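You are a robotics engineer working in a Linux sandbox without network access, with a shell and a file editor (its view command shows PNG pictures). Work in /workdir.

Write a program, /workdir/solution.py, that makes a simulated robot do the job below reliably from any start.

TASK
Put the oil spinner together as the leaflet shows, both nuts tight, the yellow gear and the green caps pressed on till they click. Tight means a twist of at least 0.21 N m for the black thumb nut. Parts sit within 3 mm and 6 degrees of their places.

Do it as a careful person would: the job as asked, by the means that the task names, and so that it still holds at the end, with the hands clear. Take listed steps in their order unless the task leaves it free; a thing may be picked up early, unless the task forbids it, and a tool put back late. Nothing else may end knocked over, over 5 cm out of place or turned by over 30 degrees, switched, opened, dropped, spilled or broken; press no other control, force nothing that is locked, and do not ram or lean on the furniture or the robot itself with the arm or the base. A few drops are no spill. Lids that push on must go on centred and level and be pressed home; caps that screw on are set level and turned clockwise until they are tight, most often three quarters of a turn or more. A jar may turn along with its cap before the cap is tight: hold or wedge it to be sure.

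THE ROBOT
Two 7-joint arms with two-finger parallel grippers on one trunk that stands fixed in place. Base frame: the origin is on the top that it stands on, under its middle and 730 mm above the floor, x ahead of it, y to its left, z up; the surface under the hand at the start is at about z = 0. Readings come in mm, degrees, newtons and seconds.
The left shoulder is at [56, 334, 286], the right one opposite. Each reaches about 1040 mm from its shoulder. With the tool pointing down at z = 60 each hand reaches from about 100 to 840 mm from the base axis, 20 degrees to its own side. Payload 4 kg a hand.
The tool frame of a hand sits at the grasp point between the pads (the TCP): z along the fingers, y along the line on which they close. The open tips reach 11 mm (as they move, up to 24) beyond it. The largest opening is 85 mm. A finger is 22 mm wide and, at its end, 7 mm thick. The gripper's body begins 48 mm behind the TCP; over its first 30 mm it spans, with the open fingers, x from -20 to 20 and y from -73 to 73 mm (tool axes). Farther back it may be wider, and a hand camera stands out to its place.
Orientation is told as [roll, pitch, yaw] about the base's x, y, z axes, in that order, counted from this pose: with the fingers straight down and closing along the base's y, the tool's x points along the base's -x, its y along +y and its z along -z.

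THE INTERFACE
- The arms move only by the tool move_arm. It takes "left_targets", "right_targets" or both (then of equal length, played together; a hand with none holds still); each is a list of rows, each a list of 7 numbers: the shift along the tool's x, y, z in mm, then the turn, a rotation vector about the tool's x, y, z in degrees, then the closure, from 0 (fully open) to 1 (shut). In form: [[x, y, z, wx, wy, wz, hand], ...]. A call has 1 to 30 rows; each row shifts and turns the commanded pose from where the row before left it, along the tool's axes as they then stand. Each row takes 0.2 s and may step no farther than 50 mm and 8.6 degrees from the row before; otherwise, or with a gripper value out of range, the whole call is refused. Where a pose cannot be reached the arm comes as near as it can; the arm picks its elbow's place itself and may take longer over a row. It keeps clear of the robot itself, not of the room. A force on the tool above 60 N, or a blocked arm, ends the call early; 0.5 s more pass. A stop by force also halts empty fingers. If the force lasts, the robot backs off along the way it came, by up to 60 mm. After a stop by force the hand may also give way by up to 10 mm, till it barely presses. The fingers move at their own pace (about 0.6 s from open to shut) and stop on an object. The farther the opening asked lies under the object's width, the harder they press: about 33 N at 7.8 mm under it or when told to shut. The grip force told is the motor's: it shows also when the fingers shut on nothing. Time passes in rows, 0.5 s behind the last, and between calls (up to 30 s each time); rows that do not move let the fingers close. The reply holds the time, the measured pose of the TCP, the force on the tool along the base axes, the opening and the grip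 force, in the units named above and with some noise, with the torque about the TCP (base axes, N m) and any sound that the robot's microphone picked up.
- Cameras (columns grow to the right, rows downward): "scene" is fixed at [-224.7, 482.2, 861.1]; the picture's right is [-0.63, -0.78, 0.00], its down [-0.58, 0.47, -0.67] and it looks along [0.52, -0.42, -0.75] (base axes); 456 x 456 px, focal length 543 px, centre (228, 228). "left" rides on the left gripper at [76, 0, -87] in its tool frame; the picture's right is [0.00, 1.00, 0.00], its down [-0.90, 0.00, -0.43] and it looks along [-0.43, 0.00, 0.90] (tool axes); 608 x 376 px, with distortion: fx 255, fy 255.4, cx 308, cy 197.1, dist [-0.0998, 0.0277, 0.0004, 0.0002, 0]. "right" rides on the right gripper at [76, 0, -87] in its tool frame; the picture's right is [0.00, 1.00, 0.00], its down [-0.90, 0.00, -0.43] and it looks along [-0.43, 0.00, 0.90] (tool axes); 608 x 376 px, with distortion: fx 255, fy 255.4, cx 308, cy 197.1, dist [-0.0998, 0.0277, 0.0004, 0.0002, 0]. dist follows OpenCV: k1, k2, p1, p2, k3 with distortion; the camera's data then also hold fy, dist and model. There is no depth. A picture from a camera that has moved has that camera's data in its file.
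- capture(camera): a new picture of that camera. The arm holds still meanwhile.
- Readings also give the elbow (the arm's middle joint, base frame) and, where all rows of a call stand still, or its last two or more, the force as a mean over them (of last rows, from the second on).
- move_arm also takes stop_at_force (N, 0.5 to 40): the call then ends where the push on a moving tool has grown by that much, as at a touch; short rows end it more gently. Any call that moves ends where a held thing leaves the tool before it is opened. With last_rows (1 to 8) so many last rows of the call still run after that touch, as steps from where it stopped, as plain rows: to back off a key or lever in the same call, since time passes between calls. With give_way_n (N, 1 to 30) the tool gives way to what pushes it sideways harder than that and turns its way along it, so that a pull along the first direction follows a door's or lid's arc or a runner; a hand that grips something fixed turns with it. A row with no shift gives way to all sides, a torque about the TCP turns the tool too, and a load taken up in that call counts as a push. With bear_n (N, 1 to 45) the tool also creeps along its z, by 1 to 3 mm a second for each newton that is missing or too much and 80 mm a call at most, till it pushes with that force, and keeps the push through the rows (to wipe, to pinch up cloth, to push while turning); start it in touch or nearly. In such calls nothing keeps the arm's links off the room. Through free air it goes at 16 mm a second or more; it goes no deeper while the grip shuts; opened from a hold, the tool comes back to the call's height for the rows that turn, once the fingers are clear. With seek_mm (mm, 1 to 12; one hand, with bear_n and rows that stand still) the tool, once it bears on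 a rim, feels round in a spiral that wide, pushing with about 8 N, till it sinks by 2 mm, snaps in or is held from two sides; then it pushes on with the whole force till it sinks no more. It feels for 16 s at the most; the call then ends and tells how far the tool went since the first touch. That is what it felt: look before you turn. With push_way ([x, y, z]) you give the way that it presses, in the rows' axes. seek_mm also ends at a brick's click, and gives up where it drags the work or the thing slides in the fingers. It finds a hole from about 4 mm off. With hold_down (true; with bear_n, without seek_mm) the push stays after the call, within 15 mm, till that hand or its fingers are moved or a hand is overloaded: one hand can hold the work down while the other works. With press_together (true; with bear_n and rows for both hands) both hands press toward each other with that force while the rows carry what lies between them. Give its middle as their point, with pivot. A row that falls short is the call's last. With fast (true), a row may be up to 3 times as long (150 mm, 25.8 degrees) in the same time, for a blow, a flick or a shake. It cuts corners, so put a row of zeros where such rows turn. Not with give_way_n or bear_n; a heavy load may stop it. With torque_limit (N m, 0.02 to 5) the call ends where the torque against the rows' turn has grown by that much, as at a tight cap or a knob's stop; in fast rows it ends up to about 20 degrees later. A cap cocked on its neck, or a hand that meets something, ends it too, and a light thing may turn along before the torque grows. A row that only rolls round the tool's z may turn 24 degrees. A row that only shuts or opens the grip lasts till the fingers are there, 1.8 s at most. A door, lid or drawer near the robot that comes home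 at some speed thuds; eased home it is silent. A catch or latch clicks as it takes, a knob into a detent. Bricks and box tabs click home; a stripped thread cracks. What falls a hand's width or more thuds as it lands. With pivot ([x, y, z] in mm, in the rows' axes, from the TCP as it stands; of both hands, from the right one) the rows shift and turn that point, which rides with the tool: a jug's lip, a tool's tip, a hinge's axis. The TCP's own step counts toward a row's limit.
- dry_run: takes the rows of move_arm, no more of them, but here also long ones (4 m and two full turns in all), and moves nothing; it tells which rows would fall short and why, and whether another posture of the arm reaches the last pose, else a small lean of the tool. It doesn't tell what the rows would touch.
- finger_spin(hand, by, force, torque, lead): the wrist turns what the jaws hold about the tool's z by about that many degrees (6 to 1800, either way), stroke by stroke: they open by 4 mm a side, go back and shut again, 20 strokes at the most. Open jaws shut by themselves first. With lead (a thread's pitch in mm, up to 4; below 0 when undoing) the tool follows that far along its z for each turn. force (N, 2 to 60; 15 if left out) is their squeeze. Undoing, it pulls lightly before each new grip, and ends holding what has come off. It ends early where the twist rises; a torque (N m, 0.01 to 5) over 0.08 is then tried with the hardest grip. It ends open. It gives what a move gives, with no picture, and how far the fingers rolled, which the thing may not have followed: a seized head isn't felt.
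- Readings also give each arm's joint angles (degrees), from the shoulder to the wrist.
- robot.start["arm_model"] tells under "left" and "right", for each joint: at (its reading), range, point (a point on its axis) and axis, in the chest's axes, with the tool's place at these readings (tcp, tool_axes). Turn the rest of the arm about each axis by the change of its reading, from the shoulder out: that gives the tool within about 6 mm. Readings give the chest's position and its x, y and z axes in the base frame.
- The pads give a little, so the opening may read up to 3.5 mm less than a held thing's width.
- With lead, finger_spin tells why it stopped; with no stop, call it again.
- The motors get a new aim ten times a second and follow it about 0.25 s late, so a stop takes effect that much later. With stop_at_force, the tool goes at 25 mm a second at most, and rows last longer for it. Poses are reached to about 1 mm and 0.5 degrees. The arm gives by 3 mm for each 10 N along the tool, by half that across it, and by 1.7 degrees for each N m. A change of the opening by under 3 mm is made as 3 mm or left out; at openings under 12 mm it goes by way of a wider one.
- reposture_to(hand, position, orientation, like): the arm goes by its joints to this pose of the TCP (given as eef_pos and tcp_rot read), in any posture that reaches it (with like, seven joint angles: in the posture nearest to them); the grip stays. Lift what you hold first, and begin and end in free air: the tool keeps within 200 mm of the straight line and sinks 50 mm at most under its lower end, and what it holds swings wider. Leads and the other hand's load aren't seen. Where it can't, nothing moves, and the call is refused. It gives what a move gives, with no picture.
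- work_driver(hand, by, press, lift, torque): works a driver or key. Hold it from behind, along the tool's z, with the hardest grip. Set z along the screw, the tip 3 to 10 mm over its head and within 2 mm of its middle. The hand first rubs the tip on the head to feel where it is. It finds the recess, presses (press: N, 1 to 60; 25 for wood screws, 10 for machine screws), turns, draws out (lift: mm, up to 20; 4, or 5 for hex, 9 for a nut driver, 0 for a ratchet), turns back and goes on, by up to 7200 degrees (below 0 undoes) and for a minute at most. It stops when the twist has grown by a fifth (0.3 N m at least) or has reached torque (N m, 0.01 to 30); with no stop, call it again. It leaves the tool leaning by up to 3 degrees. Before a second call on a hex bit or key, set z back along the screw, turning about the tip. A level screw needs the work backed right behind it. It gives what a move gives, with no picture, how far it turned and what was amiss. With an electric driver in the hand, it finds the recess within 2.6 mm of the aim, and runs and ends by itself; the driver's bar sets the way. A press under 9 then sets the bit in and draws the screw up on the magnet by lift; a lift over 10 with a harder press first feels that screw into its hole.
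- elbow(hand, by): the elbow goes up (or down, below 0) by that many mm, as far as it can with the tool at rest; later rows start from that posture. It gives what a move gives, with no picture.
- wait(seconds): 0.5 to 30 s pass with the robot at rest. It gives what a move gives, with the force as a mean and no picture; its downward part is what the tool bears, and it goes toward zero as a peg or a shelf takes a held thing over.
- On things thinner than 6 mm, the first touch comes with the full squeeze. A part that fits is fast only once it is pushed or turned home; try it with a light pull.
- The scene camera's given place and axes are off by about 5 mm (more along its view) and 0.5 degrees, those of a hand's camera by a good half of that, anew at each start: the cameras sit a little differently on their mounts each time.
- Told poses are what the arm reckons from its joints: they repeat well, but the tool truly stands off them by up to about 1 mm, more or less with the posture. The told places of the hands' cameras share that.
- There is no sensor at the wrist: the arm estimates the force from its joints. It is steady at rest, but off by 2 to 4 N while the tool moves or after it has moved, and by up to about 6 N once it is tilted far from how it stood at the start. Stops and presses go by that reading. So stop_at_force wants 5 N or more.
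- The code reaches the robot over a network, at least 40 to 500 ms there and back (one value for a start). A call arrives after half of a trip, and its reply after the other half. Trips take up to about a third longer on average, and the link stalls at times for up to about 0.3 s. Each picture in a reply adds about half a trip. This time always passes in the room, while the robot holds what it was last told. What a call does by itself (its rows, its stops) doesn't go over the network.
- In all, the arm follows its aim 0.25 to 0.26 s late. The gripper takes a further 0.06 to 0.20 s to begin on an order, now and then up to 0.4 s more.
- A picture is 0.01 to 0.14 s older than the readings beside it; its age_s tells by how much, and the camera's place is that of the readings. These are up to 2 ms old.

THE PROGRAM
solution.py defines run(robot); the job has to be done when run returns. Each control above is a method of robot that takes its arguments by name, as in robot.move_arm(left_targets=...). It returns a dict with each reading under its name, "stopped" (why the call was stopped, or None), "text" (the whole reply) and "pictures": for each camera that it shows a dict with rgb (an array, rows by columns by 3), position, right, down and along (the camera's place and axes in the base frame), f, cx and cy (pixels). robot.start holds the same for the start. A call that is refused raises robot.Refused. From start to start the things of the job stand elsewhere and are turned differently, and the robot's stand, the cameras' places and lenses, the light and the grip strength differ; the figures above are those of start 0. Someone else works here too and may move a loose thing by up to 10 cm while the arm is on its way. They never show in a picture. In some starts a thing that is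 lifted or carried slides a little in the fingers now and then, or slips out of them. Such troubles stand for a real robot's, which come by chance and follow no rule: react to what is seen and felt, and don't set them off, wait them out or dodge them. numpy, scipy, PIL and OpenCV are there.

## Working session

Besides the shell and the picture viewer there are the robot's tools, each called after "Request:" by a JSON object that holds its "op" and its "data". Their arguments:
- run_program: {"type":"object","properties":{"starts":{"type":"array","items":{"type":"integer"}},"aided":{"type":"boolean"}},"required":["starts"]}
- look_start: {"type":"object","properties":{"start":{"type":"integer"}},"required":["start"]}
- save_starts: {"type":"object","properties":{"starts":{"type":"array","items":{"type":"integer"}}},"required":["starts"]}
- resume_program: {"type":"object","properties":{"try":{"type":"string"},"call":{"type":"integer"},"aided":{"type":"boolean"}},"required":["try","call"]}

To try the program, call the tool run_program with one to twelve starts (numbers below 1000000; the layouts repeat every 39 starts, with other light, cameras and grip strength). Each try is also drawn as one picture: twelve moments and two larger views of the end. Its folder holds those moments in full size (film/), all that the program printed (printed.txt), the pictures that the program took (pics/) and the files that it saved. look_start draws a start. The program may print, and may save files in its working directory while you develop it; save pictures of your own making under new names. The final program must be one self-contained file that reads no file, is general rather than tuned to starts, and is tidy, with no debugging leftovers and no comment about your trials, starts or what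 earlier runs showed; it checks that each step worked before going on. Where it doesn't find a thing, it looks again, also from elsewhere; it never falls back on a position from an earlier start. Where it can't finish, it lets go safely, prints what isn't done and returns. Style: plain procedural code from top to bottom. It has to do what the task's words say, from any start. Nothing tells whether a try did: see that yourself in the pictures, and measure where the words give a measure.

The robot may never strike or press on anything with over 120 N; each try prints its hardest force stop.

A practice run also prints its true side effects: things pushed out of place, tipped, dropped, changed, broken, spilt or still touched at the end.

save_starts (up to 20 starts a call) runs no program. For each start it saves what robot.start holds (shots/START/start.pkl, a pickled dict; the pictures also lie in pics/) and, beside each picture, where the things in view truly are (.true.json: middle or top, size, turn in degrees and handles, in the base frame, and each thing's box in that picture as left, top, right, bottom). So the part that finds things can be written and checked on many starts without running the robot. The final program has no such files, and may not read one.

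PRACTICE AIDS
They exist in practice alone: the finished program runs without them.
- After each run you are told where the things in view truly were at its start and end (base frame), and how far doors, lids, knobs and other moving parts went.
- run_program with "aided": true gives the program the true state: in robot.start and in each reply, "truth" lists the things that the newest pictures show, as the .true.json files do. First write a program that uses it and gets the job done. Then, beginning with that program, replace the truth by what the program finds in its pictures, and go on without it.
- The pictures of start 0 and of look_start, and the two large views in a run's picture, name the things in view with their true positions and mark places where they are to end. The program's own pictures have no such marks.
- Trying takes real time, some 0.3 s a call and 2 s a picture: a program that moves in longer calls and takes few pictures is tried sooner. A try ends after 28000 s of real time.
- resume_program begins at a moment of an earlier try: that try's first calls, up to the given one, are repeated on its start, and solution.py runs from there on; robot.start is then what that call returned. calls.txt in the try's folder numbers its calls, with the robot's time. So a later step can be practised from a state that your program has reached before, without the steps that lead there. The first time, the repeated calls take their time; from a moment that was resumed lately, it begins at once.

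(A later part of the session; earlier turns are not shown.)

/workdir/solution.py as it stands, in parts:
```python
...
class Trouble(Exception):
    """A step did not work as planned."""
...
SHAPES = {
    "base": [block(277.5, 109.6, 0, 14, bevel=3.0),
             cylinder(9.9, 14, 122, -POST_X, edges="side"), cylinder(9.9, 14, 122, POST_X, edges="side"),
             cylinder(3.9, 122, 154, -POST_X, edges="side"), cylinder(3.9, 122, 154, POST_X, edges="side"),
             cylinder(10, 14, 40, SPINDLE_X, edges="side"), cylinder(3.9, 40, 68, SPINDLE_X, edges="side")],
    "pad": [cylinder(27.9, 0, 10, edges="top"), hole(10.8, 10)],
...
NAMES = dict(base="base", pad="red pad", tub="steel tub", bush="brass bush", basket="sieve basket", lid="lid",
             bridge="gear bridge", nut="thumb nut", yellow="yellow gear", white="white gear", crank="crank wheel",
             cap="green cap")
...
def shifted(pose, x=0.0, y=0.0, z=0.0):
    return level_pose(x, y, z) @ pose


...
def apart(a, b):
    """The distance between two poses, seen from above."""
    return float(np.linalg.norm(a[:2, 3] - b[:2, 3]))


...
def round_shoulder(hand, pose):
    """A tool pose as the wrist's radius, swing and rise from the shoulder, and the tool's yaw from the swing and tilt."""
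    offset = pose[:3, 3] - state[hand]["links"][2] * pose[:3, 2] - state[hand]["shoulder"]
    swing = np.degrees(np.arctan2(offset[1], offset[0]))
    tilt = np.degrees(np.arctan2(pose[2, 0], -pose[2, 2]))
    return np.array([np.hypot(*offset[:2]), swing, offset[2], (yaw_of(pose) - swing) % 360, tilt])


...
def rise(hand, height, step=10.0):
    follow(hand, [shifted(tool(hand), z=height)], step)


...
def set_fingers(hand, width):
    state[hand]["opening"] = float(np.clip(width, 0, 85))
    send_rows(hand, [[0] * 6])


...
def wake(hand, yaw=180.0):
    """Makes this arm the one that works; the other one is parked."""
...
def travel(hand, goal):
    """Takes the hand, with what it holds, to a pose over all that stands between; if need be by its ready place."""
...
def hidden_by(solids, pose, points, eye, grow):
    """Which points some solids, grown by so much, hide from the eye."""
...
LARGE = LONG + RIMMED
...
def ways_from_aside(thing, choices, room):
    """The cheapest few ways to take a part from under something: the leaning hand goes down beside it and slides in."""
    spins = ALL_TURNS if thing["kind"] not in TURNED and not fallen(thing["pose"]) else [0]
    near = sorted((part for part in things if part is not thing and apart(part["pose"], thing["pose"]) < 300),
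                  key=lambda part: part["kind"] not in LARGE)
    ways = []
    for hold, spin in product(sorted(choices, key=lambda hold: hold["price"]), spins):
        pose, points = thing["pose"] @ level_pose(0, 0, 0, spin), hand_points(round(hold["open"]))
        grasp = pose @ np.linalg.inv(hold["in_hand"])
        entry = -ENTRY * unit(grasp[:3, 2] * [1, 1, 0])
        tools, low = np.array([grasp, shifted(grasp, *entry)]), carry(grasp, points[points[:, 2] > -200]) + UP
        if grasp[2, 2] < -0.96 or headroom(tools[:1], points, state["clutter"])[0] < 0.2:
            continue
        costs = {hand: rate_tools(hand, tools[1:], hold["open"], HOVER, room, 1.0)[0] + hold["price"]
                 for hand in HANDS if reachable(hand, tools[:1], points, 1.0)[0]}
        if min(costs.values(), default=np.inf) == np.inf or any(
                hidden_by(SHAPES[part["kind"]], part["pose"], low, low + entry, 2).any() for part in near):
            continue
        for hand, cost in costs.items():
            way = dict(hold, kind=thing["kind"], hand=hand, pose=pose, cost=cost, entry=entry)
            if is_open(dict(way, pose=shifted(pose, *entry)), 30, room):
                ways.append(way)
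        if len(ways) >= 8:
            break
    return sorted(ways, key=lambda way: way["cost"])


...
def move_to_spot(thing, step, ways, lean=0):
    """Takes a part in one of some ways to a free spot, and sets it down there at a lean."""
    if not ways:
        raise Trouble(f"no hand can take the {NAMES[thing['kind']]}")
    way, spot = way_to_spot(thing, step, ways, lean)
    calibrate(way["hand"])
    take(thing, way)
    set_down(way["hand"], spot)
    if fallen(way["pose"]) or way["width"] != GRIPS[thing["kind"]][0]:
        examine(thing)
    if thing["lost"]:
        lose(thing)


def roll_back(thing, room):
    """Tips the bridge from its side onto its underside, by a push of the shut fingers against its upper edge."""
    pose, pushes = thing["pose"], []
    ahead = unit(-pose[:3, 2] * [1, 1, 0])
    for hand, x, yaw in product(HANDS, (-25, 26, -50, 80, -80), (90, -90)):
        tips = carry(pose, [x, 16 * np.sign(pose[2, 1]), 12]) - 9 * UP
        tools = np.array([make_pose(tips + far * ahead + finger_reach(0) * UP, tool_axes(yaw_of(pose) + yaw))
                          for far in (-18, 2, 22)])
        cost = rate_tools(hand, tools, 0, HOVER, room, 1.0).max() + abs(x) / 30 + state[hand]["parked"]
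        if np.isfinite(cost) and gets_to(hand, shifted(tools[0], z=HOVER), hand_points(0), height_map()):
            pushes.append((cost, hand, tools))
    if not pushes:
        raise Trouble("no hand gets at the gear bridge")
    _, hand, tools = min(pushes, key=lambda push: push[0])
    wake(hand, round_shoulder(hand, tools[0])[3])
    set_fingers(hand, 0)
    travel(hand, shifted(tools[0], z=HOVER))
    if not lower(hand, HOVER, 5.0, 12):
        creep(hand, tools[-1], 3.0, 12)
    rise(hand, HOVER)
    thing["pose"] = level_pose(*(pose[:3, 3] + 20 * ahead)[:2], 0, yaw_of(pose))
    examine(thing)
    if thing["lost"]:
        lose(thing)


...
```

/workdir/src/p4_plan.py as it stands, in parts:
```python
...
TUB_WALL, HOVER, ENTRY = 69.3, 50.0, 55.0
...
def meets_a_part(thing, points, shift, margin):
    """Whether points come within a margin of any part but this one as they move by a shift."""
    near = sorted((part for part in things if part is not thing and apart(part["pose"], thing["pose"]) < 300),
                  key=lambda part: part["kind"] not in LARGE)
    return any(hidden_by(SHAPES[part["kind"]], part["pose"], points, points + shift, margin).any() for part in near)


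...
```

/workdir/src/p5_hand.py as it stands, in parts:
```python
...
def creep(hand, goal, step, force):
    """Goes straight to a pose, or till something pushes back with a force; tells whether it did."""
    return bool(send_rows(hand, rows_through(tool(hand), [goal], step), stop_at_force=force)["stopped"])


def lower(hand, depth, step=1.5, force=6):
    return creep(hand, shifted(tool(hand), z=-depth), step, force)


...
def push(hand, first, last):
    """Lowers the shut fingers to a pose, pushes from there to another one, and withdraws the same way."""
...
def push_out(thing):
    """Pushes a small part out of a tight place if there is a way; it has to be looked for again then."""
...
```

```bash
cd /workdir; cat src/p4_plan.py src/p6_run.py
```

```text
# ---------------------------------------------------------------- choosing the hand, the hold and the place

# The width between the pads; the heights over the part's underside of the finger tips and of the held band's top.
GRIPS = {
    "pad": (56, 1.5, 10), "tub": (3, 52, 74), "bush": (22, 1.5, 10), "basket": (8, 70, 100), "lid": (32, 12, 26),
    "bridge": (32, 1.5, 12), "nut": (30, 4, 16), "yellow": (22, 3, 11.5), "white": (34, 1.5, 12),
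    "crank": (62, 1.5, 12), "cap": (16, 4, 14)}
PEGS = dict(bridge=[(WHITE_X, 8), (CRANK_X, 8)], crank=[(HANDLE_X, 13.6)])    # where along the part, and how thick
TUB_WALL, HOVER, ENTRY = 69.3, 50.0, 55.0
SLANTS = (20, -20, 30, -30, 40, -40, 50, -50)
ALL_TURNS = tuple(range(0, 360, 15))
SIGHT = np.linspace([10, 0, -5], [76, 0, -137], 20)    # the line from a held part to the camera when that hovers over it


def make_hold(price, tips, axes, width, play=7.0):
    """A hold, from the finger tips' place and the tool's axes in the part's frame; the open fingers leave some play."""
    in_hand = np.linalg.inv(make_pose(tips - finger_reach(width) * axes[:, 2], axes))
    return dict(price=price, in_hand=in_hand, width=width, open=width + 2 * play, slack=0.0, entry=0 * UP)


def holds(kind, tilts):
    """The plain holds of a standing part."""
    width, tip, _ = GRIPS[kind]
    offsets = dict(tub=[(0, TUB_WALL), (0, -TUB_WALL)], bridge=[(x, 0) for x in (0, -30, 30, -60, 60, -85, 85)])
    yaws = dict(bridge=(0, 180), crank=(0, 180, 30, -30, 150, -150, 55, -55, 125, -125))
    return [make_hold(abs(tilt) / 2.5 + abs(x) / 6 + abs(np.sin(np.radians(yaw))),
                      np.array([x, y, tip + 11 * abs(np.sin(np.radians(tilt)))]), tool_axes(yaw, tilt), width,
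                      10.0 if width < 10 else 7.0)
            for tilt, (x, y), yaw in product(tilts, offsets.get(kind, [(0, 0)]), yaws.get(kind, [0]))]


def seat_holds(kind):
    """The holds with which a part can be put on."""
    return holds(kind, (0,) if kind in ("bridge", "nut") + PRESSED else (0, 8, -8))


def turning_holds(kind, lean, goal):
    """The holds that bring a part from one lean to another; each covers as much of it as the floor allows."""
    if not tipped(kind, lean):
        return [dict(hold, price=hold["price"] / 2, in_hand=hold["in_hand"] @ level_pose(0, 0, 0, spin))
                for hold in holds(kind, (0, 15, -15, 30, -30)) for spin in ([0] if kind in TURNED else [0, 180])]
    width, low, high = GRIPS[kind]
    band, tips = np.linspace(low, high, 12)[:, None] * UP, box_points((-12, 0, low - 12), (12, 0, high + 12), 0.7)
    rests, found = [rest_pose(kind, 0 * UP, 0, angle) for angle in (lean, goal)], []
    for yaw, tilt in product((0, 180), range(-40, 61, 10)):
        axes, after = turn("y", -lean) @ tool_axes(yaw, tilt), tilt + (lean - goal) * (1 if yaw else -1)
        clear = np.min([carry(rest, tips + x * axes[:, 0])[:, 2] for rest in rests for x in (-11, 11)], 0) > 1.3
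        on_pad = (band - tips[:, None]) @ axes
        cover = clear * np.clip(np.minimum(11 - abs(on_pad[..., 0]), -on_pad[..., 2]), 0, 4).mean(1)
        if -42 < after < 62 and cover.max() > 0.3:
            found.append(make_hold(2 / cover.max() + (abs(tilt) + abs(after)) / 20, tips[cover.argmax()], axes, width))
    return found


def end_holds(kind, lean):
    """The holds of a small part that lies on its side, by its two ends."""
    length = part_points(kind)[:, 2].max()
    return [make_hold(3 + abs(tilt) / 5, np.array([GRIPS[kind][0] / 2 - 3 - abs(tilt) / 5, 0, length / 2]),
                      turn("y", -lean) @ tool_axes(yaw, tilt), length + abs(lean - 90) / 5)
            for yaw, tilt in product((90, -90), (0,) + SLANTS) if 80 < lean < 115 and length < 30]


def peg_holds(kind):
    """The holds of a standing part by an axle or a handle."""
    return [make_hold(6 + abs(x) / 6 + abs(tilt) / 2.5, np.array([x, 0, 16 + abs(tilt) / 5]), tool_axes(yaw, tilt), width)
            for (x, width), yaw, tilt in product(PEGS.get(kind, []), ALL_TURNS, (0, 20, -20, 35, -35))]


def cramped(choices):
    """Some holds varied for a tight place: off the part's middle, higher up, with less play and nearer to the robot."""
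    return [dict(hold, price=hold["price"] + 5 + abs(x) + z, in_hand=shifted(hold["in_hand"], x, 0, z),
                 open=max(hold["width"] + 7, 13), slack=1.0)
            for hold, x, z in product(choices, (0, -6, 6), (0, 3))]


def askew(thing, choices):
    """Some holds varied for a small part that lies against something: by its rim, or turned so as to pull it round."""
    middle = make_pose(middle_of(thing["kind"], thing["pose"]))
    turns = {yaw: np.linalg.inv(thing["pose"]) @ middle @ level_pose(0, 0, 0, yaw) @ np.linalg.inv(middle) @ thing["pose"]
             for yaw in (0, 25, -25)}
    return [dict(hold, price=hold["price"] + 5 + abs(x) + abs(yaw) / 4, open=hold["width"] + 7 + abs(yaw) / 4, slack=1.0,
                 in_hand=shifted(hold["in_hand"], x) @ turns[yaw])
            for hold, x, yaw in product(choices, (0, -6, 6, -11, 11), turns) if thing["kind"] not in LARGE]


def rate_tools(hand, tools, width, rise, room, slack=0.0):
    """The cost of tool poses that are entered from so far above: for crowding and for a strained arm."""
    points, cost = hand_points(round(width)), np.full(len(tools), np.inf)
    good = reachable(hand, tools, points, slack) & reachable(hand, shifted(tools, z=rise), points, slack)
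    if good.any():
        joints = postures(hand, tools[good])[0]
        strain = abs(joints[:, 6]) / 200 + np.maximum(0, abs(joints[:, 3] - 85) - 50) / 8
        strain += np.maximum(0, abs(joints[:, 6]) - 162) + np.maximum(0, abs(joints[:, 4]) - 50) / 5
        cost[good] = crowding(tools[good], points, room) + strain + state["whim"] * state["dice"].random(good.sum())
        cost[good] += 3 * (headroom(tools[good], points[::3], state["big things"]) < 0)
    return cost


def view_pose(hand, point, yaw, aside=51.0):
    """The tool pose, nearest to a yaw, that puts the camera so far aside of a point and lets it see what is under it."""
    yaws, heights = yaw + np.array(ALL_TURNS), height_map()
    tools = np.array([make_pose(point + (aside - 76) * tool_axes(a)[:, 0], tool_axes(a)) for a in yaws])
    cost = rate_tools(hand, tools, 85, 0, margins(heights)) + abs(wrap(yaws - yaw)) / 12
    for index in np.argsort(cost)[:min(np.isfinite(cost).sum(), 6)]:
        if gets_to(hand, tools[index], hand_points(85), heights):
            return tools[index]
    return None


def rate_hold(hand, kind, pose, hold, room, rise=HOVER, unseen=8.0):
    """The way for a hand to hold a part so at a pose, with its cost; a round part is turned to suit the hand."""
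    spins = ALL_TURNS if kind not in TURNED and abs(pose[2, 2]) > 0.99 else [0]
    poses = np.array([pose @ level_pose(0, 0, 0, spin) for spin in spins])
    tools = poses @ np.linalg.inv(hold["in_hand"])
    cost = rate_tools(hand, tools, hold["open"], rise, room, hold["slack"])
    cost += unseen * (headroom(tools, SIGHT, room[2][0]) < 0)
    return dict(hold, kind=kind, hand=hand, pose=poses[cost.argmin()], cost=cost.min())


def rate_seat(hand, step, hold, room):
    return rate_hold(hand, step["kind"], seat_pose(step), hold, room, step["top"] - step["seat"] + 10, 0.0)


def ways_to_take(kind, pose, choices, room):
    """The ways to take a part with some holds, the cheapest first."""
    ways = [rate_hold(hand, kind, pose, hold, room) for hand, hold in product(HANDS, choices)]
    for way in ways:
        way["cost"] += way["price"] + 0.7 * state[way["hand"]]["parked"]
    return sorted((way for way in ways if np.isfinite(way["cost"])), key=lambda way: way["cost"])


def is_open(way, rise, room):
    """Whether a hold is possible, and a route leads from the hand's ready place to the part held so far above."""
    points = np.vstack([hand_points(round(way["open"])), carry(way["in_hand"], part_points(way["kind"]))])
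    return np.isfinite(way["cost"]) and gets_to(
        way["hand"], shifted(way["pose"], z=rise) @ np.linalg.inv(way["in_hand"]), points, room[-1][0])


def open_ways(thing, choices, room):
    """The cheapest few ways to take a part that a route leads to."""
    ways = ways_to_take(thing["kind"], thing["pose"], choices, room)[:150]
    return list(islice((way for way in ways if is_open(way, 30, room)), 12))


def meets_a_part(thing, points, shift, margin):
    """Whether points come within a margin of any part but this one as they move by a shift."""
    near = sorted((part for part in things if part is not thing and apart(part["pose"], thing["pose"]) < 300),
                  key=lambda part: part["kind"] not in LARGE)
    return any(hidden_by(SHAPES[part["kind"]], part["pose"], points, points + shift, margin).any() for part in near)


def ways_from_aside(thing, choices, room):
    """The cheapest few ways to take a part from under something: the leaning hand goes down beside it and slides in."""
    spins = ALL_TURNS if thing["kind"] not in TURNED and not fallen(thing["pose"]) else [0]
    ways = []
    for hold, spin in product(sorted(choices, key=lambda hold: hold["price"]), spins):
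        pose, points = thing["pose"] @ level_pose(0, 0, 0, spin), hand_points(round(hold["open"]))
        grasp = pose @ np.linalg.inv(hold["in_hand"])
        entry = -ENTRY * unit(grasp[:3, 2] * [1, 1, 0])
        tools, low = np.array([grasp, shifted(grasp, *entry)]), carry(grasp, points[points[:, 2] > -200]) + UP
        if grasp[2, 2] < -0.96 or headroom(tools[:1], points, state["clutter"])[0] < 0.2:
            continue
        costs = {hand: rate_tools(hand, tools[1:], hold["open"], HOVER, room, 1.0)[0] + hold["price"]
                 for hand in HANDS if reachable(hand, tools[:1], points, 1.0)[0]}
        if min(costs.values(), default=np.inf) == np.inf or meets_a_part(thing, low, entry, 2):
            continue
        for hand, cost in costs.items():
            way = dict(hold, kind=thing["kind"], hand=hand, pose=pose, cost=cost, entry=entry)
            if is_open(dict(way, pose=shifted(pose, *entry)), 30, room):
                ways.append(way)
        if len(ways) >= 8:
            break
    return sorted(ways, key=lambda way: way["cost"])


def shifts_to_the_open(thing):
    """The level shifts that give a part more room without a fall, the best first."""
    heights, points = height_map(thing), carry(thing["pose"], part_points(thing["kind"]))
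    floor, middle = points[:, 2].min(), points.mean(0)
    space = cv2.distanceTransform(((heights < floor + 8) & ~under_robot()).astype(np.uint8), cv2.DIST_L2, 5) * CELL
    shifts = [far * turn("z", yaw)[:, 0] for far, yaw in product((25, 35, 50, 65), ALL_TURNS)]
    shifts = [shift for shift in shifts if space[cells(middle + shift)] > space[cells(middle)] + 3
              and heights[cells(middle + shift)] > floor - 20
              and not meets_a_part(thing, points + 3 * UP + 3 * unit(shift), shift, 0)]
    return sorted(shifts, key=lambda shift: np.linalg.norm(shift) / 5 - min(space[cells(middle + shift)], 60))


def way_to_push(thing, shift, room):
    """The hand that can push a small part by a shift with its fingers shut, and its first and last pose; else None."""
    part, points, ahead = carry(thing["pose"], part_points(thing["kind"])), hand_points(0), unit(shift)
    for tilt, yaw, aside, run_up in product((0, 10, -10) + SLANTS + (60, -60), (90, -90, 0, 180), (0, 3, -3, 6, -6), (30, 60)):
        axes = tool_axes(np.degrees(np.arctan2(ahead[1], ahead[0])) + yaw, tilt)
        tips = np.append(part[:, :2].mean(0), part[:, 2].min() + 4 + abs(tilt) / 5) + aside * np.cross(UP, ahead)
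        tools = np.array([make_pose(tips + way - finger_reach(0) * axes[:, 2], axes)
                          for way in (-run_up * ahead, shift - 18 * ahead)])
        for hand in HANDS:
            if (np.isfinite(rate_tools(hand, tools[:1], 0, HOVER, room, 1.0)[0]) and reachable(hand, tools, points, 1.0).all()
                    and headroom(tools, points, state["clutter"]).min() > 0.2
                    and not meets_a_part(thing, carry(tools[0], points), tools[1, :3, 3] - tools[0, :3, 3], 1)
                    and gets_to(hand, shifted(tools[0], z=HOVER), points, room[-1][0])):
                return hand, *tools
    return None


def ways_to_move(thing, room):
    """The ways to take a standing part just to move it: plain ones, else those for a tight place."""
    plain = holds(thing["kind"], (0, 10, -10, 20, -20, 30, -30, 40, -40)) + peg_holds(thing["kind"])
    return open_ways(thing, plain, room) or open_ways(thing, cramped(plain), room)


def way_to_seat(step, pose, room, seat_room):
    """The cheapest way for one hand to take a part from a pose to its seat; its cost is infinite if there is none."""
    best = dict(cost=np.inf)
    for way in ways_to_take(step["kind"], pose, seat_holds(step["kind"]), room):
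        if way["cost"] < best["cost"]:
            seat = rate_seat(way["hand"], step, way, seat_room)
            stretch = max(0, apart(seat["pose"], make_pose(state[way["hand"]]["shoulder"])) - 620)
            cost = way["cost"] + seat["cost"] / 2 + stretch / 12
            if cost < best["cost"] and is_open(way, 30, room) and is_open(seat, step["top"] - step["seat"] + 8, seat_room):
                best = dict(way, cost=cost)
    return best


def free_spots(thing, lean, heights):
    """Poses on the bare table where a part has room at a lean, the nearest and roomiest first."""
    blocked = np.maximum(heights, np.where(state["table"], 0, 5)).astype(np.float32)
    clearance = cv2.distanceTransform((blocked == 0).astype(np.uint8), cv2.DIST_L2, 5) * CELL
    spots = np.argwhere(clearance[::12, ::12] > 30) * 12 * CELL + MAP_LOW
    yaws = range(0, 360, 30) if thing["kind"] in TURNED or lean % 180 else [0]
    poses = np.array([level_pose(x, y, 0, yaw) for (x, y), yaw in product(spots, yaws)]).reshape(-1, 4, 4)
    rest = rest_pose(thing["kind"], 0 * UP, 0, lean)
    outline = carry(rest, part_points(thing["kind"])[::3]) * [1, 1, 0] + 0.5 * UP
    cost = 3 * crowding(poses, outline, margins(cv2.dilate(blocked, disc(8))))
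    cost += np.linalg.norm(poses[:, :2, 3] - thing["pose"][:2, 3], axis=1) / 150
    cost += (200 if fallen(thing["pose"]) else 60) / clearance[cells(poses[:, :3, 3])]
    cost += 2 * under_robot(200)[cells(poses[:, :3, 3])]
    cost += 2 * (headroom(poses, outline, cv2.dilate(state["big things"], disc(50))) < 0)
    for place in state["shunned"]:
        cost[np.linalg.norm(poses[:, :2, 3] - place[:2], axis=1) < 100] = np.inf
    return poses[np.argsort(cost)[:np.isfinite(cost).sum()]] @ rest


def way_to_spot(thing, step, ways, lean=0):
    """One of the ways to hold a part, and a free spot where it can be set down so at a lean and be taken well later."""
    kind, heights = thing["kind"], height_map(thing, len(STEPS))
    room, best, tried = margins(heights), (np.inf, None, None), 0
    seat_room = margins(height_map(thing, STEPS.index(step)))
    over_peg = step["top"] - step["seat"] + 8
    takers = [hand for hand in HANDS
              if any(is_open(rate_seat(hand, step, hold, seat_room), over_peg, seat_room) for hold in seat_holds(kind))]
    turning = turning_holds(kind, lean, max(lean - 90, 0))
    for spot in free_spots(thing, lean, heights):
        reach = {hand: np.linalg.norm(spot[:2, 3] - state[hand]["shoulder"][:2]) for hand in HANDS}
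        if not any(280 < reach[hand] < 680 for hand in (takers if takers and not lean else HANDS)):
            continue
        for way in ways:
            put = rate_hold(way["hand"], kind, spot, way, room)
            if is_open(put, 25, room):
                later = (ways_to_take(kind, put["pose"], turning, room) if lean
                         else [way_to_seat(step, spot, room, seat_room)])
                cost = way["cost"] - ways[0]["cost"] + put["cost"] + min([50] + [next_way["cost"] for next_way in later])
                best = (cost + 0.1 * tried, way, put["pose"]) if cost + 0.1 * tried < best[0] else best
                tried += 1
                break
        if best[0] < 5 + 7 * bool(lean) + 0.3 * tried or tried > 30:
            break
    if best[1] is None:
        raise Trouble(f"there is no free spot for the {NAMES[kind]}")
    return best[1:]


# ---------------------------------------------------------------- looking for the parts

SURVEY_HEIGHT, HIGH_VIEW = 305.0, 280.0
SURE = 0.36    # the least score of a part that counts as found


def explore(hand, views):
    """Looks down on all of the table on this hand's side, working outward from what is known of it."""
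    places = map_points(0)[..., :2]
    own, far = (np.linalg.norm(places - state[name]["shoulder"][:2], axis=-1) for name in (hand, other(hand)))
    untried = (own > 190) & (own < 700)
    wake(hand)
    views += views_from(hand, [ready_pose(hand, yaw) for yaw in (270, 90)])
    while True:
        map_clutter(views)
        room = (state["clutter"] < WALL).astype(np.uint8)
        wanted = np.where(room, 0.5, 0.02 * (cv2.blur(room * 255, (81, 81)) > 0)) * (own < np.minimum(far, 860))
        need = np.max([view["weight"] for view in views], 0) < wanted
        gain = cv2.blur(need.astype(np.float32), (121, 121)) * (untried & state["table"])
        gain *= cv2.distanceTransform(room, cv2.DIST_L2, 5) * CELL > 175
        if gain.max() < 0.2:
            return
        gain /= 1 + np.linalg.norm(places - tool(hand)[:2, 3], axis=-1) / 600
        place = places[np.unravel_index(gain.argmax(), MAP_SIZE)]
        untried &= np.linalg.norm(places - place, axis=-1) > 120
        views += views_from(hand, [view_pose(hand, np.append(place, SURVEY_HEIGHT), yaw_of(tool(hand)))])


def survey():
    """Views of the whole table, by both hands in turn."""
    views = []
    for hand in sorted(HANDS, key=lambda hand: state[hand]["parked"]):
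        explore(hand, views)
    return views


def find_again(thing, step):
    """Looks for a lost part on its peg, round the place where it was last, and then all over the table."""
    if thing["kind"] in RIMMED and step:
        examine(thing)
    if step and step["kind"] == thing["kind"] and apart(thing["pose"], seat_pose(step)) < (70 if thing["lost"] else 4):
        if not fallen(thing["pose"]) and on_peg(inspect(nearest_hands(thing["pose"])[0], step["x"]), thing, step):
            thing["lost"] = False
    last = thing["pose"]
    for everywhere in (False, True):
        if not thing["lost"]:
            return
        views = survey() if everywhere else views_from(*look_round(last, [HIGH_VIEW]))
        for score, pose in matches(views, thing["kind"], floors())[:4] if views else []:
            if thing["kind"] == "base" and any(part["step"] for part in things) and pose[:2, 0] @ last[:2, 0] < 0:
                pose = pose @ level_pose(0, 0, 0, 180)
            if thing["lost"] and score > (0.04 if everywhere else 0.1):
                place_thing(thing, pose)
                examine(thing, score > SURE)
        if thing["lost"]:
            place_thing(thing, last)
        if everywhere:
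            map_clutter(views)
    if thing["lost"]:
        raise Trouble(f"the {NAMES[thing['kind']]} cannot be found")


def find_parts():
    """Maps the table and finds every part on it."""
    views = survey()
    things.clear()
    for kind in FACES:
        for _ in range(COUNT[kind]):
            score, pose = (matches(views, kind, floors()[:1]) + [(0.0, level_pose(300, 0))])[0]
            things.append(dict(kind=kind, pose=pose, step=None, lost=score < SURE, fast=False))
    for thing in things:
        if thing["lost"]:
            find_again(thing, None)
    map_clutter(views)
    state["mapped"] = True


# ---------------------------------------------------------------- the job

def work_on(step):
    """Tries a step till it is done; each new try starts from free air, with lost parts found and other holds."""
    for attempt in range(8):
        state["whim"] = min(attempt, 4)
        try:
            if attempt:
                recover(step)
            if not state["mapped"]:
                find_parts()
            for thing in things:
                if thing["lost"]:
                    find_again(thing, step)
            if step is STEPS[0] and attempt < 4:
                clear_base()
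            do_step(step)
            return True
        except Trouble as trouble:
            print(f"{NAMES[step['kind']]}: {trouble}")
    return False


def withdraw(step):
    """Lets go of what is held and stands both arms clear."""
    for action in (lambda: recover(step), lambda: park("left"), lambda: park("right")):
        try:
            action()
        except Trouble as trouble:
            print(trouble)


def run(robot):
    """Takes the leaflet's steps in their order, withdraws and tells how far it got."""
    things.clear()
    state.update({"robot": robot, "reading": robot.start, "held": None, "heard": "", "inspected by": None,
                  "mapped": False, "clutter": np.zeros(MAP_SIZE, np.float32), "table": np.zeros(MAP_SIZE, bool),
                  "big things": np.zeros(MAP_SIZE, np.float32), "shunned": [],
                  "whim": 0, "dice": np.random.default_rng(0)})
    read_arms()
    left = list(STEPS)
    while left and work_on(left[0]):
        left.pop(0)
    withdraw((left or STEPS)[0])
    print("Not put on: " + ", ".join(NAMES[step["kind"]] for step in left) if left else "The oil spinner is together.")
```

```bash
cd /workdir; cat src/p5_hand.py
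```

```text
# ---------------------------------------------------------------- measuring with the hand that works

IN_HAND = np.array([1.5, 0.4, 2.5, 0.2, 2.0, 0.2])    # how far a held part may have slid and turned, in tool axes
CLEAR = 0.36                                          # the least support of a part that is really there


def lose(thing):
    thing["lost"] = True
    raise Trouble(f"the {NAMES[thing['kind']]} is not where it was")


def nearest_hands(pose):
    """The hands in the order in which they suit a place: the nearer first, and rather the one that is at work."""
    return sorted(HANDS, key=lambda hand: apart(pose, make_pose(state[hand]["shoulder"])) + 200 * state[hand]["parked"])


def views_from(hand, poses):
    """Pictures by a hand's camera from those of the poses that there are."""
    views = []
    for pose in poses:
        if pose is not None:
            travel(hand, pose)
            set_fingers(hand, 85)
            views.append(look(hand))
    return views


def look_round(pose, heights):
    """Views of a place from three sides, or as many as a hand can: as low and as steep as there is room for."""
    best, stands = (HANDS[0], []), [(height, 100) for height in heights]
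    stands += [(height, 0.7 * (height + 60 - pose[2, 3])) for height in heights[-2:]]
    for (height, aside), hand in product(stands, nearest_hands(pose)):
        poses = [view_pose(hand, np.append(pose[:2, 3], height), yaw_of(tool(hand)) + yaw, aside) for yaw in (0, 120, 240)]
        sides = {round(yaw_of(view) / 60) % 6: view for view in poses if view is not None}
        best = (hand, list(sides.values())) if len(sides) > len(best[1]) + (aside > 100 and len(best[1]) > 1) else best
        if len(sides) == 3:
            break
    return best


def calibrate(hand):
    """Finds how the hand's camera really sits, from views round one of the long parts and those near it."""
    for thing in (the("bridge"), the("base")):
        if state[hand]["calibrated"] or (the("base") if thing["step"] else thing)["lost"]:
            continue
        top = carry(thing["pose"], [0, 0, 38 if thing["kind"] == "bridge" else 100])
        poses = [view_pose(hand, top + height * UP, yaw) for yaw, height in ((0, 110), (120, 110), (240, 110), (60, 230))]
        if sum(pose is not None for pose in poses) >= 3:
            views = views_from(hand, poses)
            group = [part for part in things if not part["lost"] and apart(part["pose"], thing["pose"]) < 260]
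            before, mount = [part["pose"] for part in group], state[hand]["mount"]
            for part in group:
                if not part["step"]:
                    search_fit(views, part, 6)
            refine_fit(views, group, hand=hand, widths=(6, 6, 4, 3, 2, 1.5, 1, 1))
            for part, pose in zip(group, before):
                part["pose"] = pose
            if thing["support"] < CLEAR:
                state[hand]["mount"] = mount
                lose(the("base") if thing["step"] else thing)
            state[hand]["calibrated"] = True


def place_thing(thing, pose):
    """Gives a part a new pose; what is mounted on it moves along."""
    move = pose @ np.linalg.inv(thing["pose"])
    for part in things:
        if part is thing or part["step"] and thing["kind"] in ("base", part["step"]["on"]):
            part["pose"] = move @ part["pose"]


def measure(views, thing, within):
    """Fits a standing part to new pictures."""
    before = thing["pose"]
    fit_near(views, thing, within)
    found, thing["pose"] = thing["pose"], before
    if thing["kind"] in LONG and not any(part["step"] and thing["kind"] in ("base", part["kind"]) for part in things):
        found = right_way_round(views, thing["kind"], found)
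    if thing["support"] < CLEAR:
        lose(the("base") if thing["step"] else thing)
    place_thing(thing, found)


def examine(thing, sure=False):
    """Looks how a part lies at about its place; it is lost if it is not there, or unseen and unsure.

    A large round part may be perched high on others, so the hand keeps well above it.
    """
    kind, pose = thing["kind"], thing["pose"]
    top = carry(pose, part_points(kind))[:, 2].max()
    hand, poses = look_round(pose, [HIGH_VIEW] if kind in RIMMED else [top + 60, top + 130, max(top + 180, HIGH_VIEW)])
    thing["lost"] = bool(poses) or not sure
    if poses:
        calibrate(hand)
        views = views_from(hand, poses)
        fit = how_it_lies(views, kind, pose)
        middle = middle_of(kind, fit["pose"])
        taken = any(hidden_by(SHAPES[near["kind"]], near["pose"], middle[None], middle + UP, 0)[0]
                    for near in things if not near["lost"] and not near["step"])
        least = CLEAR if kind in LARGE and fit["pose"][2, 3] == pose[2, 3] else 0.48
        least += 0.12 * (state["clutter"][cells(middle)] > 0 and not sure and kind not in RIMMED)
        if fit["support"] > least and has_its_colour(views, fit) and not taken:
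            place_thing(thing, fit["pose"])
            thing["lost"] = False


def inspect(hand, x):
    """Measures the spinner from both of its sides, at a place along it; by the other hand if this one can't."""
    base = the("base")
    point = carry(base["pose"], [np.clip(x, -70, 70), 0, 215])
    for looker in (hand, other(hand)):
        poses = [view_pose(looker, point, yaw_of(base["pose"]) + side) for side in (90, -90)]
        poses = [pose for pose in poses if pose is not None]
        if poses:
            break
    else:
        raise Trouble("no hand can look at the spinner")
    calibrate(looker)
    poses.sort(key=lambda pose: abs(round_shoulder(looker, pose)[3] - wrist_roll(looker)))
    views = views_from(looker, poses)
    measure(views, base, 5)
    if the("bridge")["step"]:
        measure(views, the("bridge"), 2)
    state["inspected by"] = hand
    return views


def on_peg(views, thing, step):
    """Whether the pictures show a part on its peg; if so, it gets its pose there, at home or still above."""
    seat, kind, fits = seat_pose(step), step["kind"], []
    colour, height, radius, least = ("black", 26, 16, 0.75) if kind == "lid" else (*FACES[kind][:3], 0.32)
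    face = [turn("z", angle) @ [0.7 * min(radius, 30), 0, height] for angle in range(0, 360, 30)]
    before = thing["pose"]
    for above in (0, 6, 12):
        thing["pose"] = level_pose(*seat[:2, 3], step["seat"] + above, yaw_of(before if kind == "crank" else seat))
        refine_fit(views, [thing], np.array([2, 2, 3, FIXED, FIXED, 5]))
        coloured = colour_at(views, colour, thing["pose"], face) > least
        if coloured and thing["support"] > CLEAR and apart(thing["pose"], seat) < 2.8:
            fits.append((thing["support"] - 0.005 * above, thing["pose"]))
    thing["pose"] = before
    if fits:
        pose = max(fits, key=lambda fit: fit[0])[1]
        play = (1.5 if kind in ("lid", "bridge") else 2.8) + 0.3 * state["whim"]
        height = pose[2, 3] if pose[2, 3] > step["seat"] + play else step["seat"]
        thing["pose"] = level_pose(*seat[:2, 3], height, yaw_of(pose))
    return bool(fits)


# ---------------------------------------------------------------- taking and setting down

def holding(hand):
    """Whether the fingers press on something as wide as the held part."""
    width = state["held"]["hold"]["width"]
    return max(width - 7.5, 1.5) < opening(hand) < width + 3.5 and state["reading"][hand + "_grasp_force"] > 6


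def held_pose(hand):
    return tool(hand) @ state["held"]["hold"]["in_hand"]


def tool_at(pose):
    """The tool's pose with the held part at a pose."""
    return pose @ np.linalg.inv(state["held"]["hold"]["in_hand"])


def check_hold(hand, view):
    """Checks that the part still sits in the fingers as it was taken; a slide is allowed for."""
    thing = state["held"]
    thing["pose"] = held_pose(hand)
    if not holding(hand):
        raise Trouble(f"the {NAMES[thing['kind']]} has slipped from the fingers")
    fits, axes = [], tool(hand)[:3, :3]
    for slide in (0, 4, 8):
        thing["pose"] = make_pose(slide * axes[:, 2]) @ held_pose(hand)
        refine_fit([view], [thing], IN_HAND, axes, widths=(4, 2.5, 1.5, 1, 1))
        fits.append((thing["support"] - 0.005 * slide, thing["pose"]))
    support, thing["pose"] = max(fits, key=lambda fit: fit[0])
    if support < CLEAR or (support < 0.5 and not has_its_colour([view], thing)):
        raise Trouble(f"the {NAMES[thing['kind']]} has shifted in the fingers")
    if np.linalg.norm(thing["pose"][:3, 3] - held_pose(hand)[:3, 3]) > 3:
        thing["hold"]["in_hand"] = np.linalg.inv(tool(hand)) @ thing["pose"]


def creep(hand, goal, step, force):
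    """Goes straight to a pose, or till something pushes back with a force; tells whether it did."""
    return bool(send_rows(hand, rows_through(tool(hand), [goal], step), stop_at_force=force)["stopped"])


def lower(hand, depth, step=1.5, force=6):
    return creep(hand, shifted(tool(hand), z=-depth), step, force)


def reach_round(thing, way):
    """Brings the open fingers round a part, measuring it from above on the way if it lies in the open."""
    hand, thing["pose"], entry = way["hand"], way["pose"], way["entry"]
    above = shifted(thing["pose"] @ np.linalg.inv(way["in_hand"]), *entry[:2], HOVER)
    roomy = not way["slack"] and crowding(above[None], hand_points(85), margins(height_map()))[0] < 5
    wake(hand, round_shoulder(hand, above)[3])
    if not roomy:
        set_fingers(hand, way["open"])
    travel(hand, above)
    if roomy:
        set_fingers(hand, 85)
    view = look(hand)
    if scan_edges(view, thing, 2) and not entry.any():
        measure([view], thing, 6)
    grasp = thing["pose"] @ np.linalg.inv(way["in_hand"])
    beside = shifted(grasp, *entry)
    if apart(beside, above) > 18 or abs(wrap(yaw_of(beside) - yaw_of(above))) > 20:
        lose(thing)
    set_fingers(hand, way["open"])
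    settle(hand, shifted(beside, z=HOVER))
    if lower(hand, HOVER - 3, 5.0, 12):
        lose(thing)
    settle(hand, beside)
    if entry.any() and creep(hand, grasp, 4.0, 12):
        creep(hand, beside, 4.0, 25)
        lose(thing)
    settle(hand, grasp)


def take(thing, way):
    """Grips a part and lifts it, and checks that it has come along."""
    hand, in_hand = way["hand"], way["in_hand"].copy()
    reach_round(thing, way)
    set_fingers(hand, max(way["width"] - 9, 0))
    in_hand[[0, 2], 3] = (np.linalg.inv(tool(hand)) @ thing["pose"])[[0, 2], 3]
    thing["way"], thing["hold"], state["held"] = way, dict(way, in_hand=in_hand), thing
    beside = shifted(tool(hand), *way["entry"][:2], 2)
    if way["entry"].any() and creep(hand, beside, 4.0, 25):
        creep(hand, beside, 4.0, 25)
    if not holding(hand):
        let_go(hand)
        lose(thing)
    rise(hand, 30)
    check_hold(hand, look(hand))


def let_go(hand):
    thing = state["held"]
    thing["pose"] = held_pose(hand)
    set_fingers(hand, max(thing["hold"]["width"], opening(hand)) + 12)
    state["held"] = None
    rise(hand, 25)


def set_down(hand, pose):
    """Lowers the held part onto the table at a pose till it touches, and lets go."""
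    thing = state["held"]
    travel(hand, shifted(tool_at(pose), z=25))
    lower(hand, 35, 2.0)
    let_go(hand)
    thing["pose"] = level_pose(*(middle_of(thing["kind"], pose) if fallen(pose) else pose[:3, 3])[:2], 0, yaw_of(pose))


def push(hand, first, last):
    """Lowers the shut fingers to a pose, pushes from there to another one, and withdraws the same way."""
    wake(hand, round_shoulder(hand, first)[3])
    set_fingers(hand, 0)
    travel(hand, shifted(first, z=HOVER))
    settle(hand, shifted(first, z=HOVER))
    if not lower(hand, HOVER, 5.0, 12):
        creep(hand, last, 3.0, 12)
        creep(hand, first, 4.0, 25)
    rise(hand, HOVER)


def push_out(thing):
    """Pushes a small part out of a tight place if there is a way; it has to be looked for again then."""
    room = margins(height_map())
    for shift in shifts_to_the_open(thing)[:40] if thing["kind"] not in LARGE else []:
        way = way_to_push(thing, shift, room)
        if way:
            thing["lost"] = True
            push(*way)
            thing["pose"] = level_pose(*(thing["pose"][:3, 3] + shift)[:2], 0, yaw_of(thing["pose"]))
            return


def move_to_spot(thing, step, ways, lean=0):
    """Takes a part in one of some ways to a free spot, and sets it down there at a lean."""
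    if not ways:
        push_out(thing)
        raise Trouble(f"no hand can take the {NAMES[thing['kind']]} as it lies")
    way, spot = way_to_spot(thing, step, ways, lean)
    calibrate(way["hand"])
    take(thing, way)
    set_down(way["hand"], spot)
    if fallen(way["pose"]) or way["width"] != GRIPS[thing["kind"]][0]:
        examine(thing)
    if thing["lost"]:
        lose(thing)


def roll_back(thing, room):
    """Tips the bridge from its side onto its underside, by a push of the shut fingers against its upper edge."""
    pose, pushes = thing["pose"], []
    ahead = unit(-pose[:3, 2] * [1, 1, 0])
    for hand, x, yaw in product(HANDS, (-25, 26, -50, 80, -80), (90, -90)):
        tips = carry(pose, [x, 16 * np.sign(pose[2, 1]), 12]) - 9 * UP
        tools = np.array([make_pose(tips + far * ahead + finger_reach(0) * UP, tool_axes(yaw_of(pose) + yaw))
                          for far in (-18, 2, 22)])
        cost = rate_tools(hand, tools, 0, HOVER, room, 1.0).max() + abs(x) / 30 + state[hand]["parked"]
        if np.isfinite(cost) and gets_to(hand, shifted(tools[0], z=HOVER), hand_points(0), height_map()):
            pushes.append((cost, hand, tools))
    if not pushes:
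        raise Trouble("no hand gets at the gear bridge")
    _, hand, tools = min(pushes, key=lambda push: push[0])
    push(hand, tools[0], tools[-1])
    thing["pose"] = level_pose(*(pose[:3, 3] + 20 * ahead)[:2], 0, yaw_of(pose))
    examine(thing)
    if thing["lost"]:
        lose(thing)


def stand_up(thing, step):
    """Turns a fallen part upright, or onto its side if it is upside down; where there is no room, lays it elsewhere."""
    kind, lean, room = thing["kind"], lean_of(thing["pose"]), margins(height_map(thing))
    if kind == "bridge" and tipped(kind, lean):
        return roll_back(thing, room)
    goals = [0] + [90] * tipped(kind, lean) + [180] * (lean > 170)
    loose = partial(askew, thing)
    for (search, vary), goal in product(((open_ways, list), (open_ways, cramped), (open_ways, loose),
                                         (ways_from_aside, cramped), (ways_from_aside, loose)), goals):
        ways = search(thing, vary(turning_holds(kind, lean, goal) + end_holds(kind, lean) * (goal == 90)), room)
        if ways:
            break
    move_to_spot(thing, step, ways, goal)


# ---------------------------------------------------------------- putting on

def bring_over(hand, step):
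    """Carries the held part to just above its peg, and looks whether both are still as they were."""
    thing = state["held"]
    seat = rate_seat(hand, step, thing["hold"], margins(height_map(thing)))
    if not np.isfinite(seat["cost"]):
        raise Trouble(f"the {hand} hand has no room at the {NAMES[thing['kind']]}'s seat")
    over = shifted(seat["pose"], z=step["top"] - step["seat"] + 8)
    travel(hand, tool_at(over))
    view = look(hand)
    check_hold(hand, view)
    base, before = the("base"), the("base")["pose"]
    refine_fit([view], [base], np.array([1, 1, FIXED, FIXED, FIXED, 0.3]))
    base["pose"] = before
    if base["support"] < CLEAR - 0.05:
        lose(base)
    settle(hand, tool_at(over))


def slide_on(hand, step, deep, enough):
    """Lowers the held part over its peg, feeling for the hole till it is so deep; it must get deep enough."""
    for force, seek in ((6, False), (10, True), (10, True), (10, False)):
        lower(hand, held_pose(hand)[2, 3] - step["seat"] + 5, 1.5, force)
        if seek and held_pose(hand)[2, 3] > deep:
            send_rows(hand, [[0] * 6] * 2, bear_n=10, seek_mm=4, push_way=(-UP @ tool(hand)[:3, :3]).tolist())
        if not holding(hand):
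            raise Trouble(f"the {NAMES[step['kind']]} has slipped from the fingers")
        if held_pose(hand)[2, 3] < (enough if seek else deep):
            return
    raise Trouble(f"the {NAMES[step['kind']]} does not go over its peg")


def screw_down(hand, thing, step):
    """Turns the nut between the fingers down its stud till the twist, which is only estimated, has stopped it twice."""
    home, stops = tool(hand)[2, 3] - thing["pose"][2, 3] + step["seat"], 0
    for _ in range(7):
        told = command("finger_spin", hand=hand, by=1800, force=20, torque=NUT_TWIST, lead=NUT_PITCH)["text"]
        tight = "rose to the torque" in told or "too hard" in told
        stops = stops + 1 if tight else 0
        if stops == 2 or not tight and ("stopped:" in told or tool(hand)[2, 3] < home - 9):
            break
        if tight and tool(hand)[2, 3] > home + 2:    # the fingers have crept up the nut
            set_fingers(hand, seat_holds("nut")[0]["open"])
            lower(hand, tool(hand)[2, 3] - home, 3.0, 12)
    thing["fast"], thing["pose"][2, 3] = stops == 2, step["seat"]
    set_fingers(hand, seat_holds("nut")[0]["open"])
    rise(hand, 25)


def clicked():
    return "snap" in state["heard"] or "click" in state["heard"]


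def put_on(thing, step):
    """Fetches a part, sets it on its peg and makes it fast if it is of that kind; tells which hand did so."""
    for _ in range(3):
        room, seat_room = margins(height_map(thing)), margins(height_map(thing, STEPS.index(step)))
        way = way_to_seat(step, thing["pose"], room, seat_room)
        if np.isfinite(way["cost"]) and (step["kind"] != "bridge" or abs(way["in_hand"][0, 3]) < 40):
            break
        slanted = holds(step["kind"], SLANTS) + peg_holds(step["kind"])
        move_to_spot(thing, step, ways_to_move(thing, room) or ways_from_aside(thing, cramped(slanted), room)
                     or ways_from_aside(thing, askew(thing, slanted), room))
    else:
        raise Trouble(f"no hand can bring the {NAMES[step['kind']]} to its seat")
    hand, thing["fast"] = way["hand"], False
    calibrate(hand)
    if state["inspected by"] != hand:
        inspect(hand, step["x"])
    take(thing, way)
    bring_over(hand, step)
    if step["kind"] == "nut":
        slide_on(hand, step, step["top"] - 5, step["top"] - 5)
        thing["pose"], state["held"] = held_pose(hand), None
        screw_down(hand, thing, step)
    elif step["kind"] in PRESSED:
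        state["heard"] = ""
        slide_on(hand, step, step["top"] - 5, step["top"] - 4)
        lower(hand, 16, 1.0, PRESS)
        thing["fast"] = clicked()
        let_go(hand)
    else:
        slide_on(hand, step, step["seat"] + (1.4 if step["kind"] == "lid" else 3), step["seat"] + 9)
        let_go(hand)
    return hand


def make_fast(thing, step):
    """Tightens a nut, or presses a part home with the finger tips, that already sits on its peg."""
    ways = open_ways(thing, seat_holds(thing["kind"]), margins(height_map(thing)))
    if not ways:
        raise Trouble(f"no hand gets at the {NAMES[thing['kind']]}")
    hand, above = ways[0]["hand"], shifted(ways[0]["pose"] @ np.linalg.inv(ways[0]["in_hand"]), z=HOVER)
    wake(hand, round_shoulder(hand, above)[3])
    set_fingers(hand, ways[0]["open"] if step["kind"] == "nut" else 0)
    travel(hand, above)
    settle(hand, above)
    if step["kind"] != "nut":
        state["heard"] = ""
        thing["fast"] = lower(hand, HOVER + 25, 1.0, PRESS + 5) or clicked()
        rise(hand, 25)
    elif not lower(hand, HOVER - 1, 3.0, 12):
        screw_down(hand, thing, step)
    return hand


def do_step(step):
    """Does what is left to do of a step, and checks it."""
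    thing = next(thing for thing in things if thing["kind"] == step["kind"] and not thing["step"])
    to_fasten = step["kind"] in PRESSED + ("nut",)
    for _ in range(4):
        if fallen(thing["pose"]):
            stand_up(thing, step)
    if fallen(thing["pose"]):
        raise Trouble(f"the {NAMES[step['kind']]} does not stay upright")
    if apart(thing["pose"], seat_pose(step)) > 3 or (thing["pose"][2, 3] != step["seat"] and not to_fasten):
        hand = put_on(thing, step)
    elif to_fasten:
        hand = make_fast(thing, step)
    else:
        hand = nearest_hands(thing["pose"])[0]
    if not on_peg(inspect(hand, step["x"]), thing, step):
        lose(thing)
    if thing["pose"][2, 3] != step["seat"] or (to_fasten and not thing["fast"]):
        raise Trouble(f"the {NAMES[step['kind']]} is not home")
    thing["step"] = step


def clear_base():
    """Moves away the parts that the tub and lid would overhang."""
    for step in STEPS[2:]:
        for thing in things:
            if thing["kind"] == step["kind"] and apart(thing["pose"], seat_pose(STEPS[0])) < 200:
                rooms = [margins(height_map(thing, done)) for done in (0, STEPS.index(step))]
                now, later = (ways_to_move(thing, room) for room in rooms)
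                overhung = headroom(thing["pose"][None], part_points(thing["kind"]), rooms[1][2][0])[0] < -20
                if now and (overhung or not later or later[0]["cost"] > now[0]["cost"] + 4.5):
                    move_to_spot(thing, step, now)


def recover(step):
    """Brings the hand that worked back into free air, with its part set down on the table."""
    state["inspected by"] = None
    for hand in HANDS:
        thing = state["held"]
        if state[hand]["parked"]:
            continue
        if thing and holding(hand):
            thing["pose"], lean = held_pose(hand), lean_of(held_pose(hand))
            try:
                spot = way_to_spot(thing, step, [thing["way"]], 90 * round(lean / 90) * tipped(thing["kind"], lean))[1]
            except Trouble:
                spot = thing["way"]["pose"]
            set_down(hand, spot)
            thing["lost"] = True
        elif thing:
            let_go(hand)
            thing.update(pose=level_pose(*thing["pose"][:2, 3], 0, yaw_of(thing["pose"])), lost=True)
        elif tool(hand)[2, 3] < 200:
            set_fingers(hand, max(state[hand]["opening"], opening(hand) + 8))
            rise(hand, 50)
```

```bash
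cd /workdir; cp -r src src_old9
python3 - <<'E'
import re
p4=open('src/p4_plan.py').read()
p5=open('src/p5_hand.py').read()
def cut(s,name):
    i=s.index('def '+name+'(')
    j=s.index('\n\n\ndef ',i)
    return s[:i]+s[j+3:]
for n in ('meets_a_part','shifts_to_the_open','way_to_push'): p4=cut(p4,n)
p4=p4.replace('''    ways = []
    for hold, spin in product(sorted(choices''','''    near = sorted((part for part in things if part is not thing and apart(part["pose"], thing["pose"]) < 300),
                  key=lambda part: part["kind"] not in LARGE)
    ways = []
    for hold, spin in product(sorted(choices''')
p4=p4.replace('''== np.inf or meets_a_part(thing, low, entry, 2):''','''== np.inf or any(
                hidden_by(SHAPES[part["kind"]], part["pose"], low, low + entry, 2).any() for part in near):''')
for n in ('push','push_out'): p5=cut(p5,n)
p5=p5.replace('''        push_out(thing)
        raise Trouble(f"no hand can take the {NAMES[thing['kind']]} as it lies")''','''        raise Trouble(f"no hand can take the {NAMES[thing['kind']]}")''')
p5=p5.replace('''    push(hand, tools[0], tools[-1])
''','''    wake(hand, round_shoulder(hand, tools[0])[3])
    set_fingers(hand, 0)
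    travel(hand, shifted(tools[0], z=HOVER))
    if not lower(hand, HOVER, 5.0, 12):
        creep(hand, tools[-1], 3.0, 12)
    rise(hand, HOVER)
''')
open('src/p4_plan.py','w').write(p4)
open('src/p5_hand.py','w').write(p5)
E
cat src/p*.py > solution.py; diff final_1.py solution.py; python3 -m pyflakes solution.py 2>&1 | head; awk 'length>123{print FILENAME": "FNR": "length}' solution.py; python3 -c "import solution"; wc solution.py
```

```text
78c78
< NUT_PITCH, NUT_TWIST = 1.5, 0.38
---
> NUT_PITCH, NUT_TWIST = 1.5, 0.42
1802,1804c1802,1804
<     """Turns the nut between the fingers down its stud till it is tight."""
<     over = tool(hand)[2, 3] - thing["pose"][2, 3]
<     for _ in range(6):
---
>     """Turns the nut between the fingers down its stud till the twist, which is only estimated, has stopped it twice."""
>     home, stops = tool(hand)[2, 3] - thing["pose"][2, 3] + step["seat"], 0
>     for _ in range(7):
1806,1807c1806,1808
<         thing["pose"][2, 3] = tool(hand)[2, 3] - over
<         if "stopped:" in told or thing["pose"][2, 3] < step["seat"] - 9:
---
>         tight = "rose to the torque" in told or "too hard" in told
>         stops = stops + 1 if tight else 0
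>         if stops == 2 or not tight and ("stopped:" in told or tool(hand)[2, 3] < home - 9):
1809c1810,1813
<     thing["fast"] = "rose to the torque" in told or "too hard" in told
---
>         if tight and tool(hand)[2, 3] > home + 2:    # the fingers have crept up the nut
>             set_fingers(hand, seat_holds("nut")[0]["open"])
>             lower(hand, tool(hand)[2, 3] - home, 3.0, 12)
>     thing["fast"], thing["pose"][2, 3] = stops == 2, step["seat"]
1864c1868
<         thing["fast"] = lower(hand, HOVER + 25, 1.0, PRESS) or clicked()
---
>         thing["fast"] = lower(hand, HOVER + 25, 1.0, PRESS + 5) or clicked()
python3.13: No module named pyflakes
  2053  13014 102422 solution.py
```

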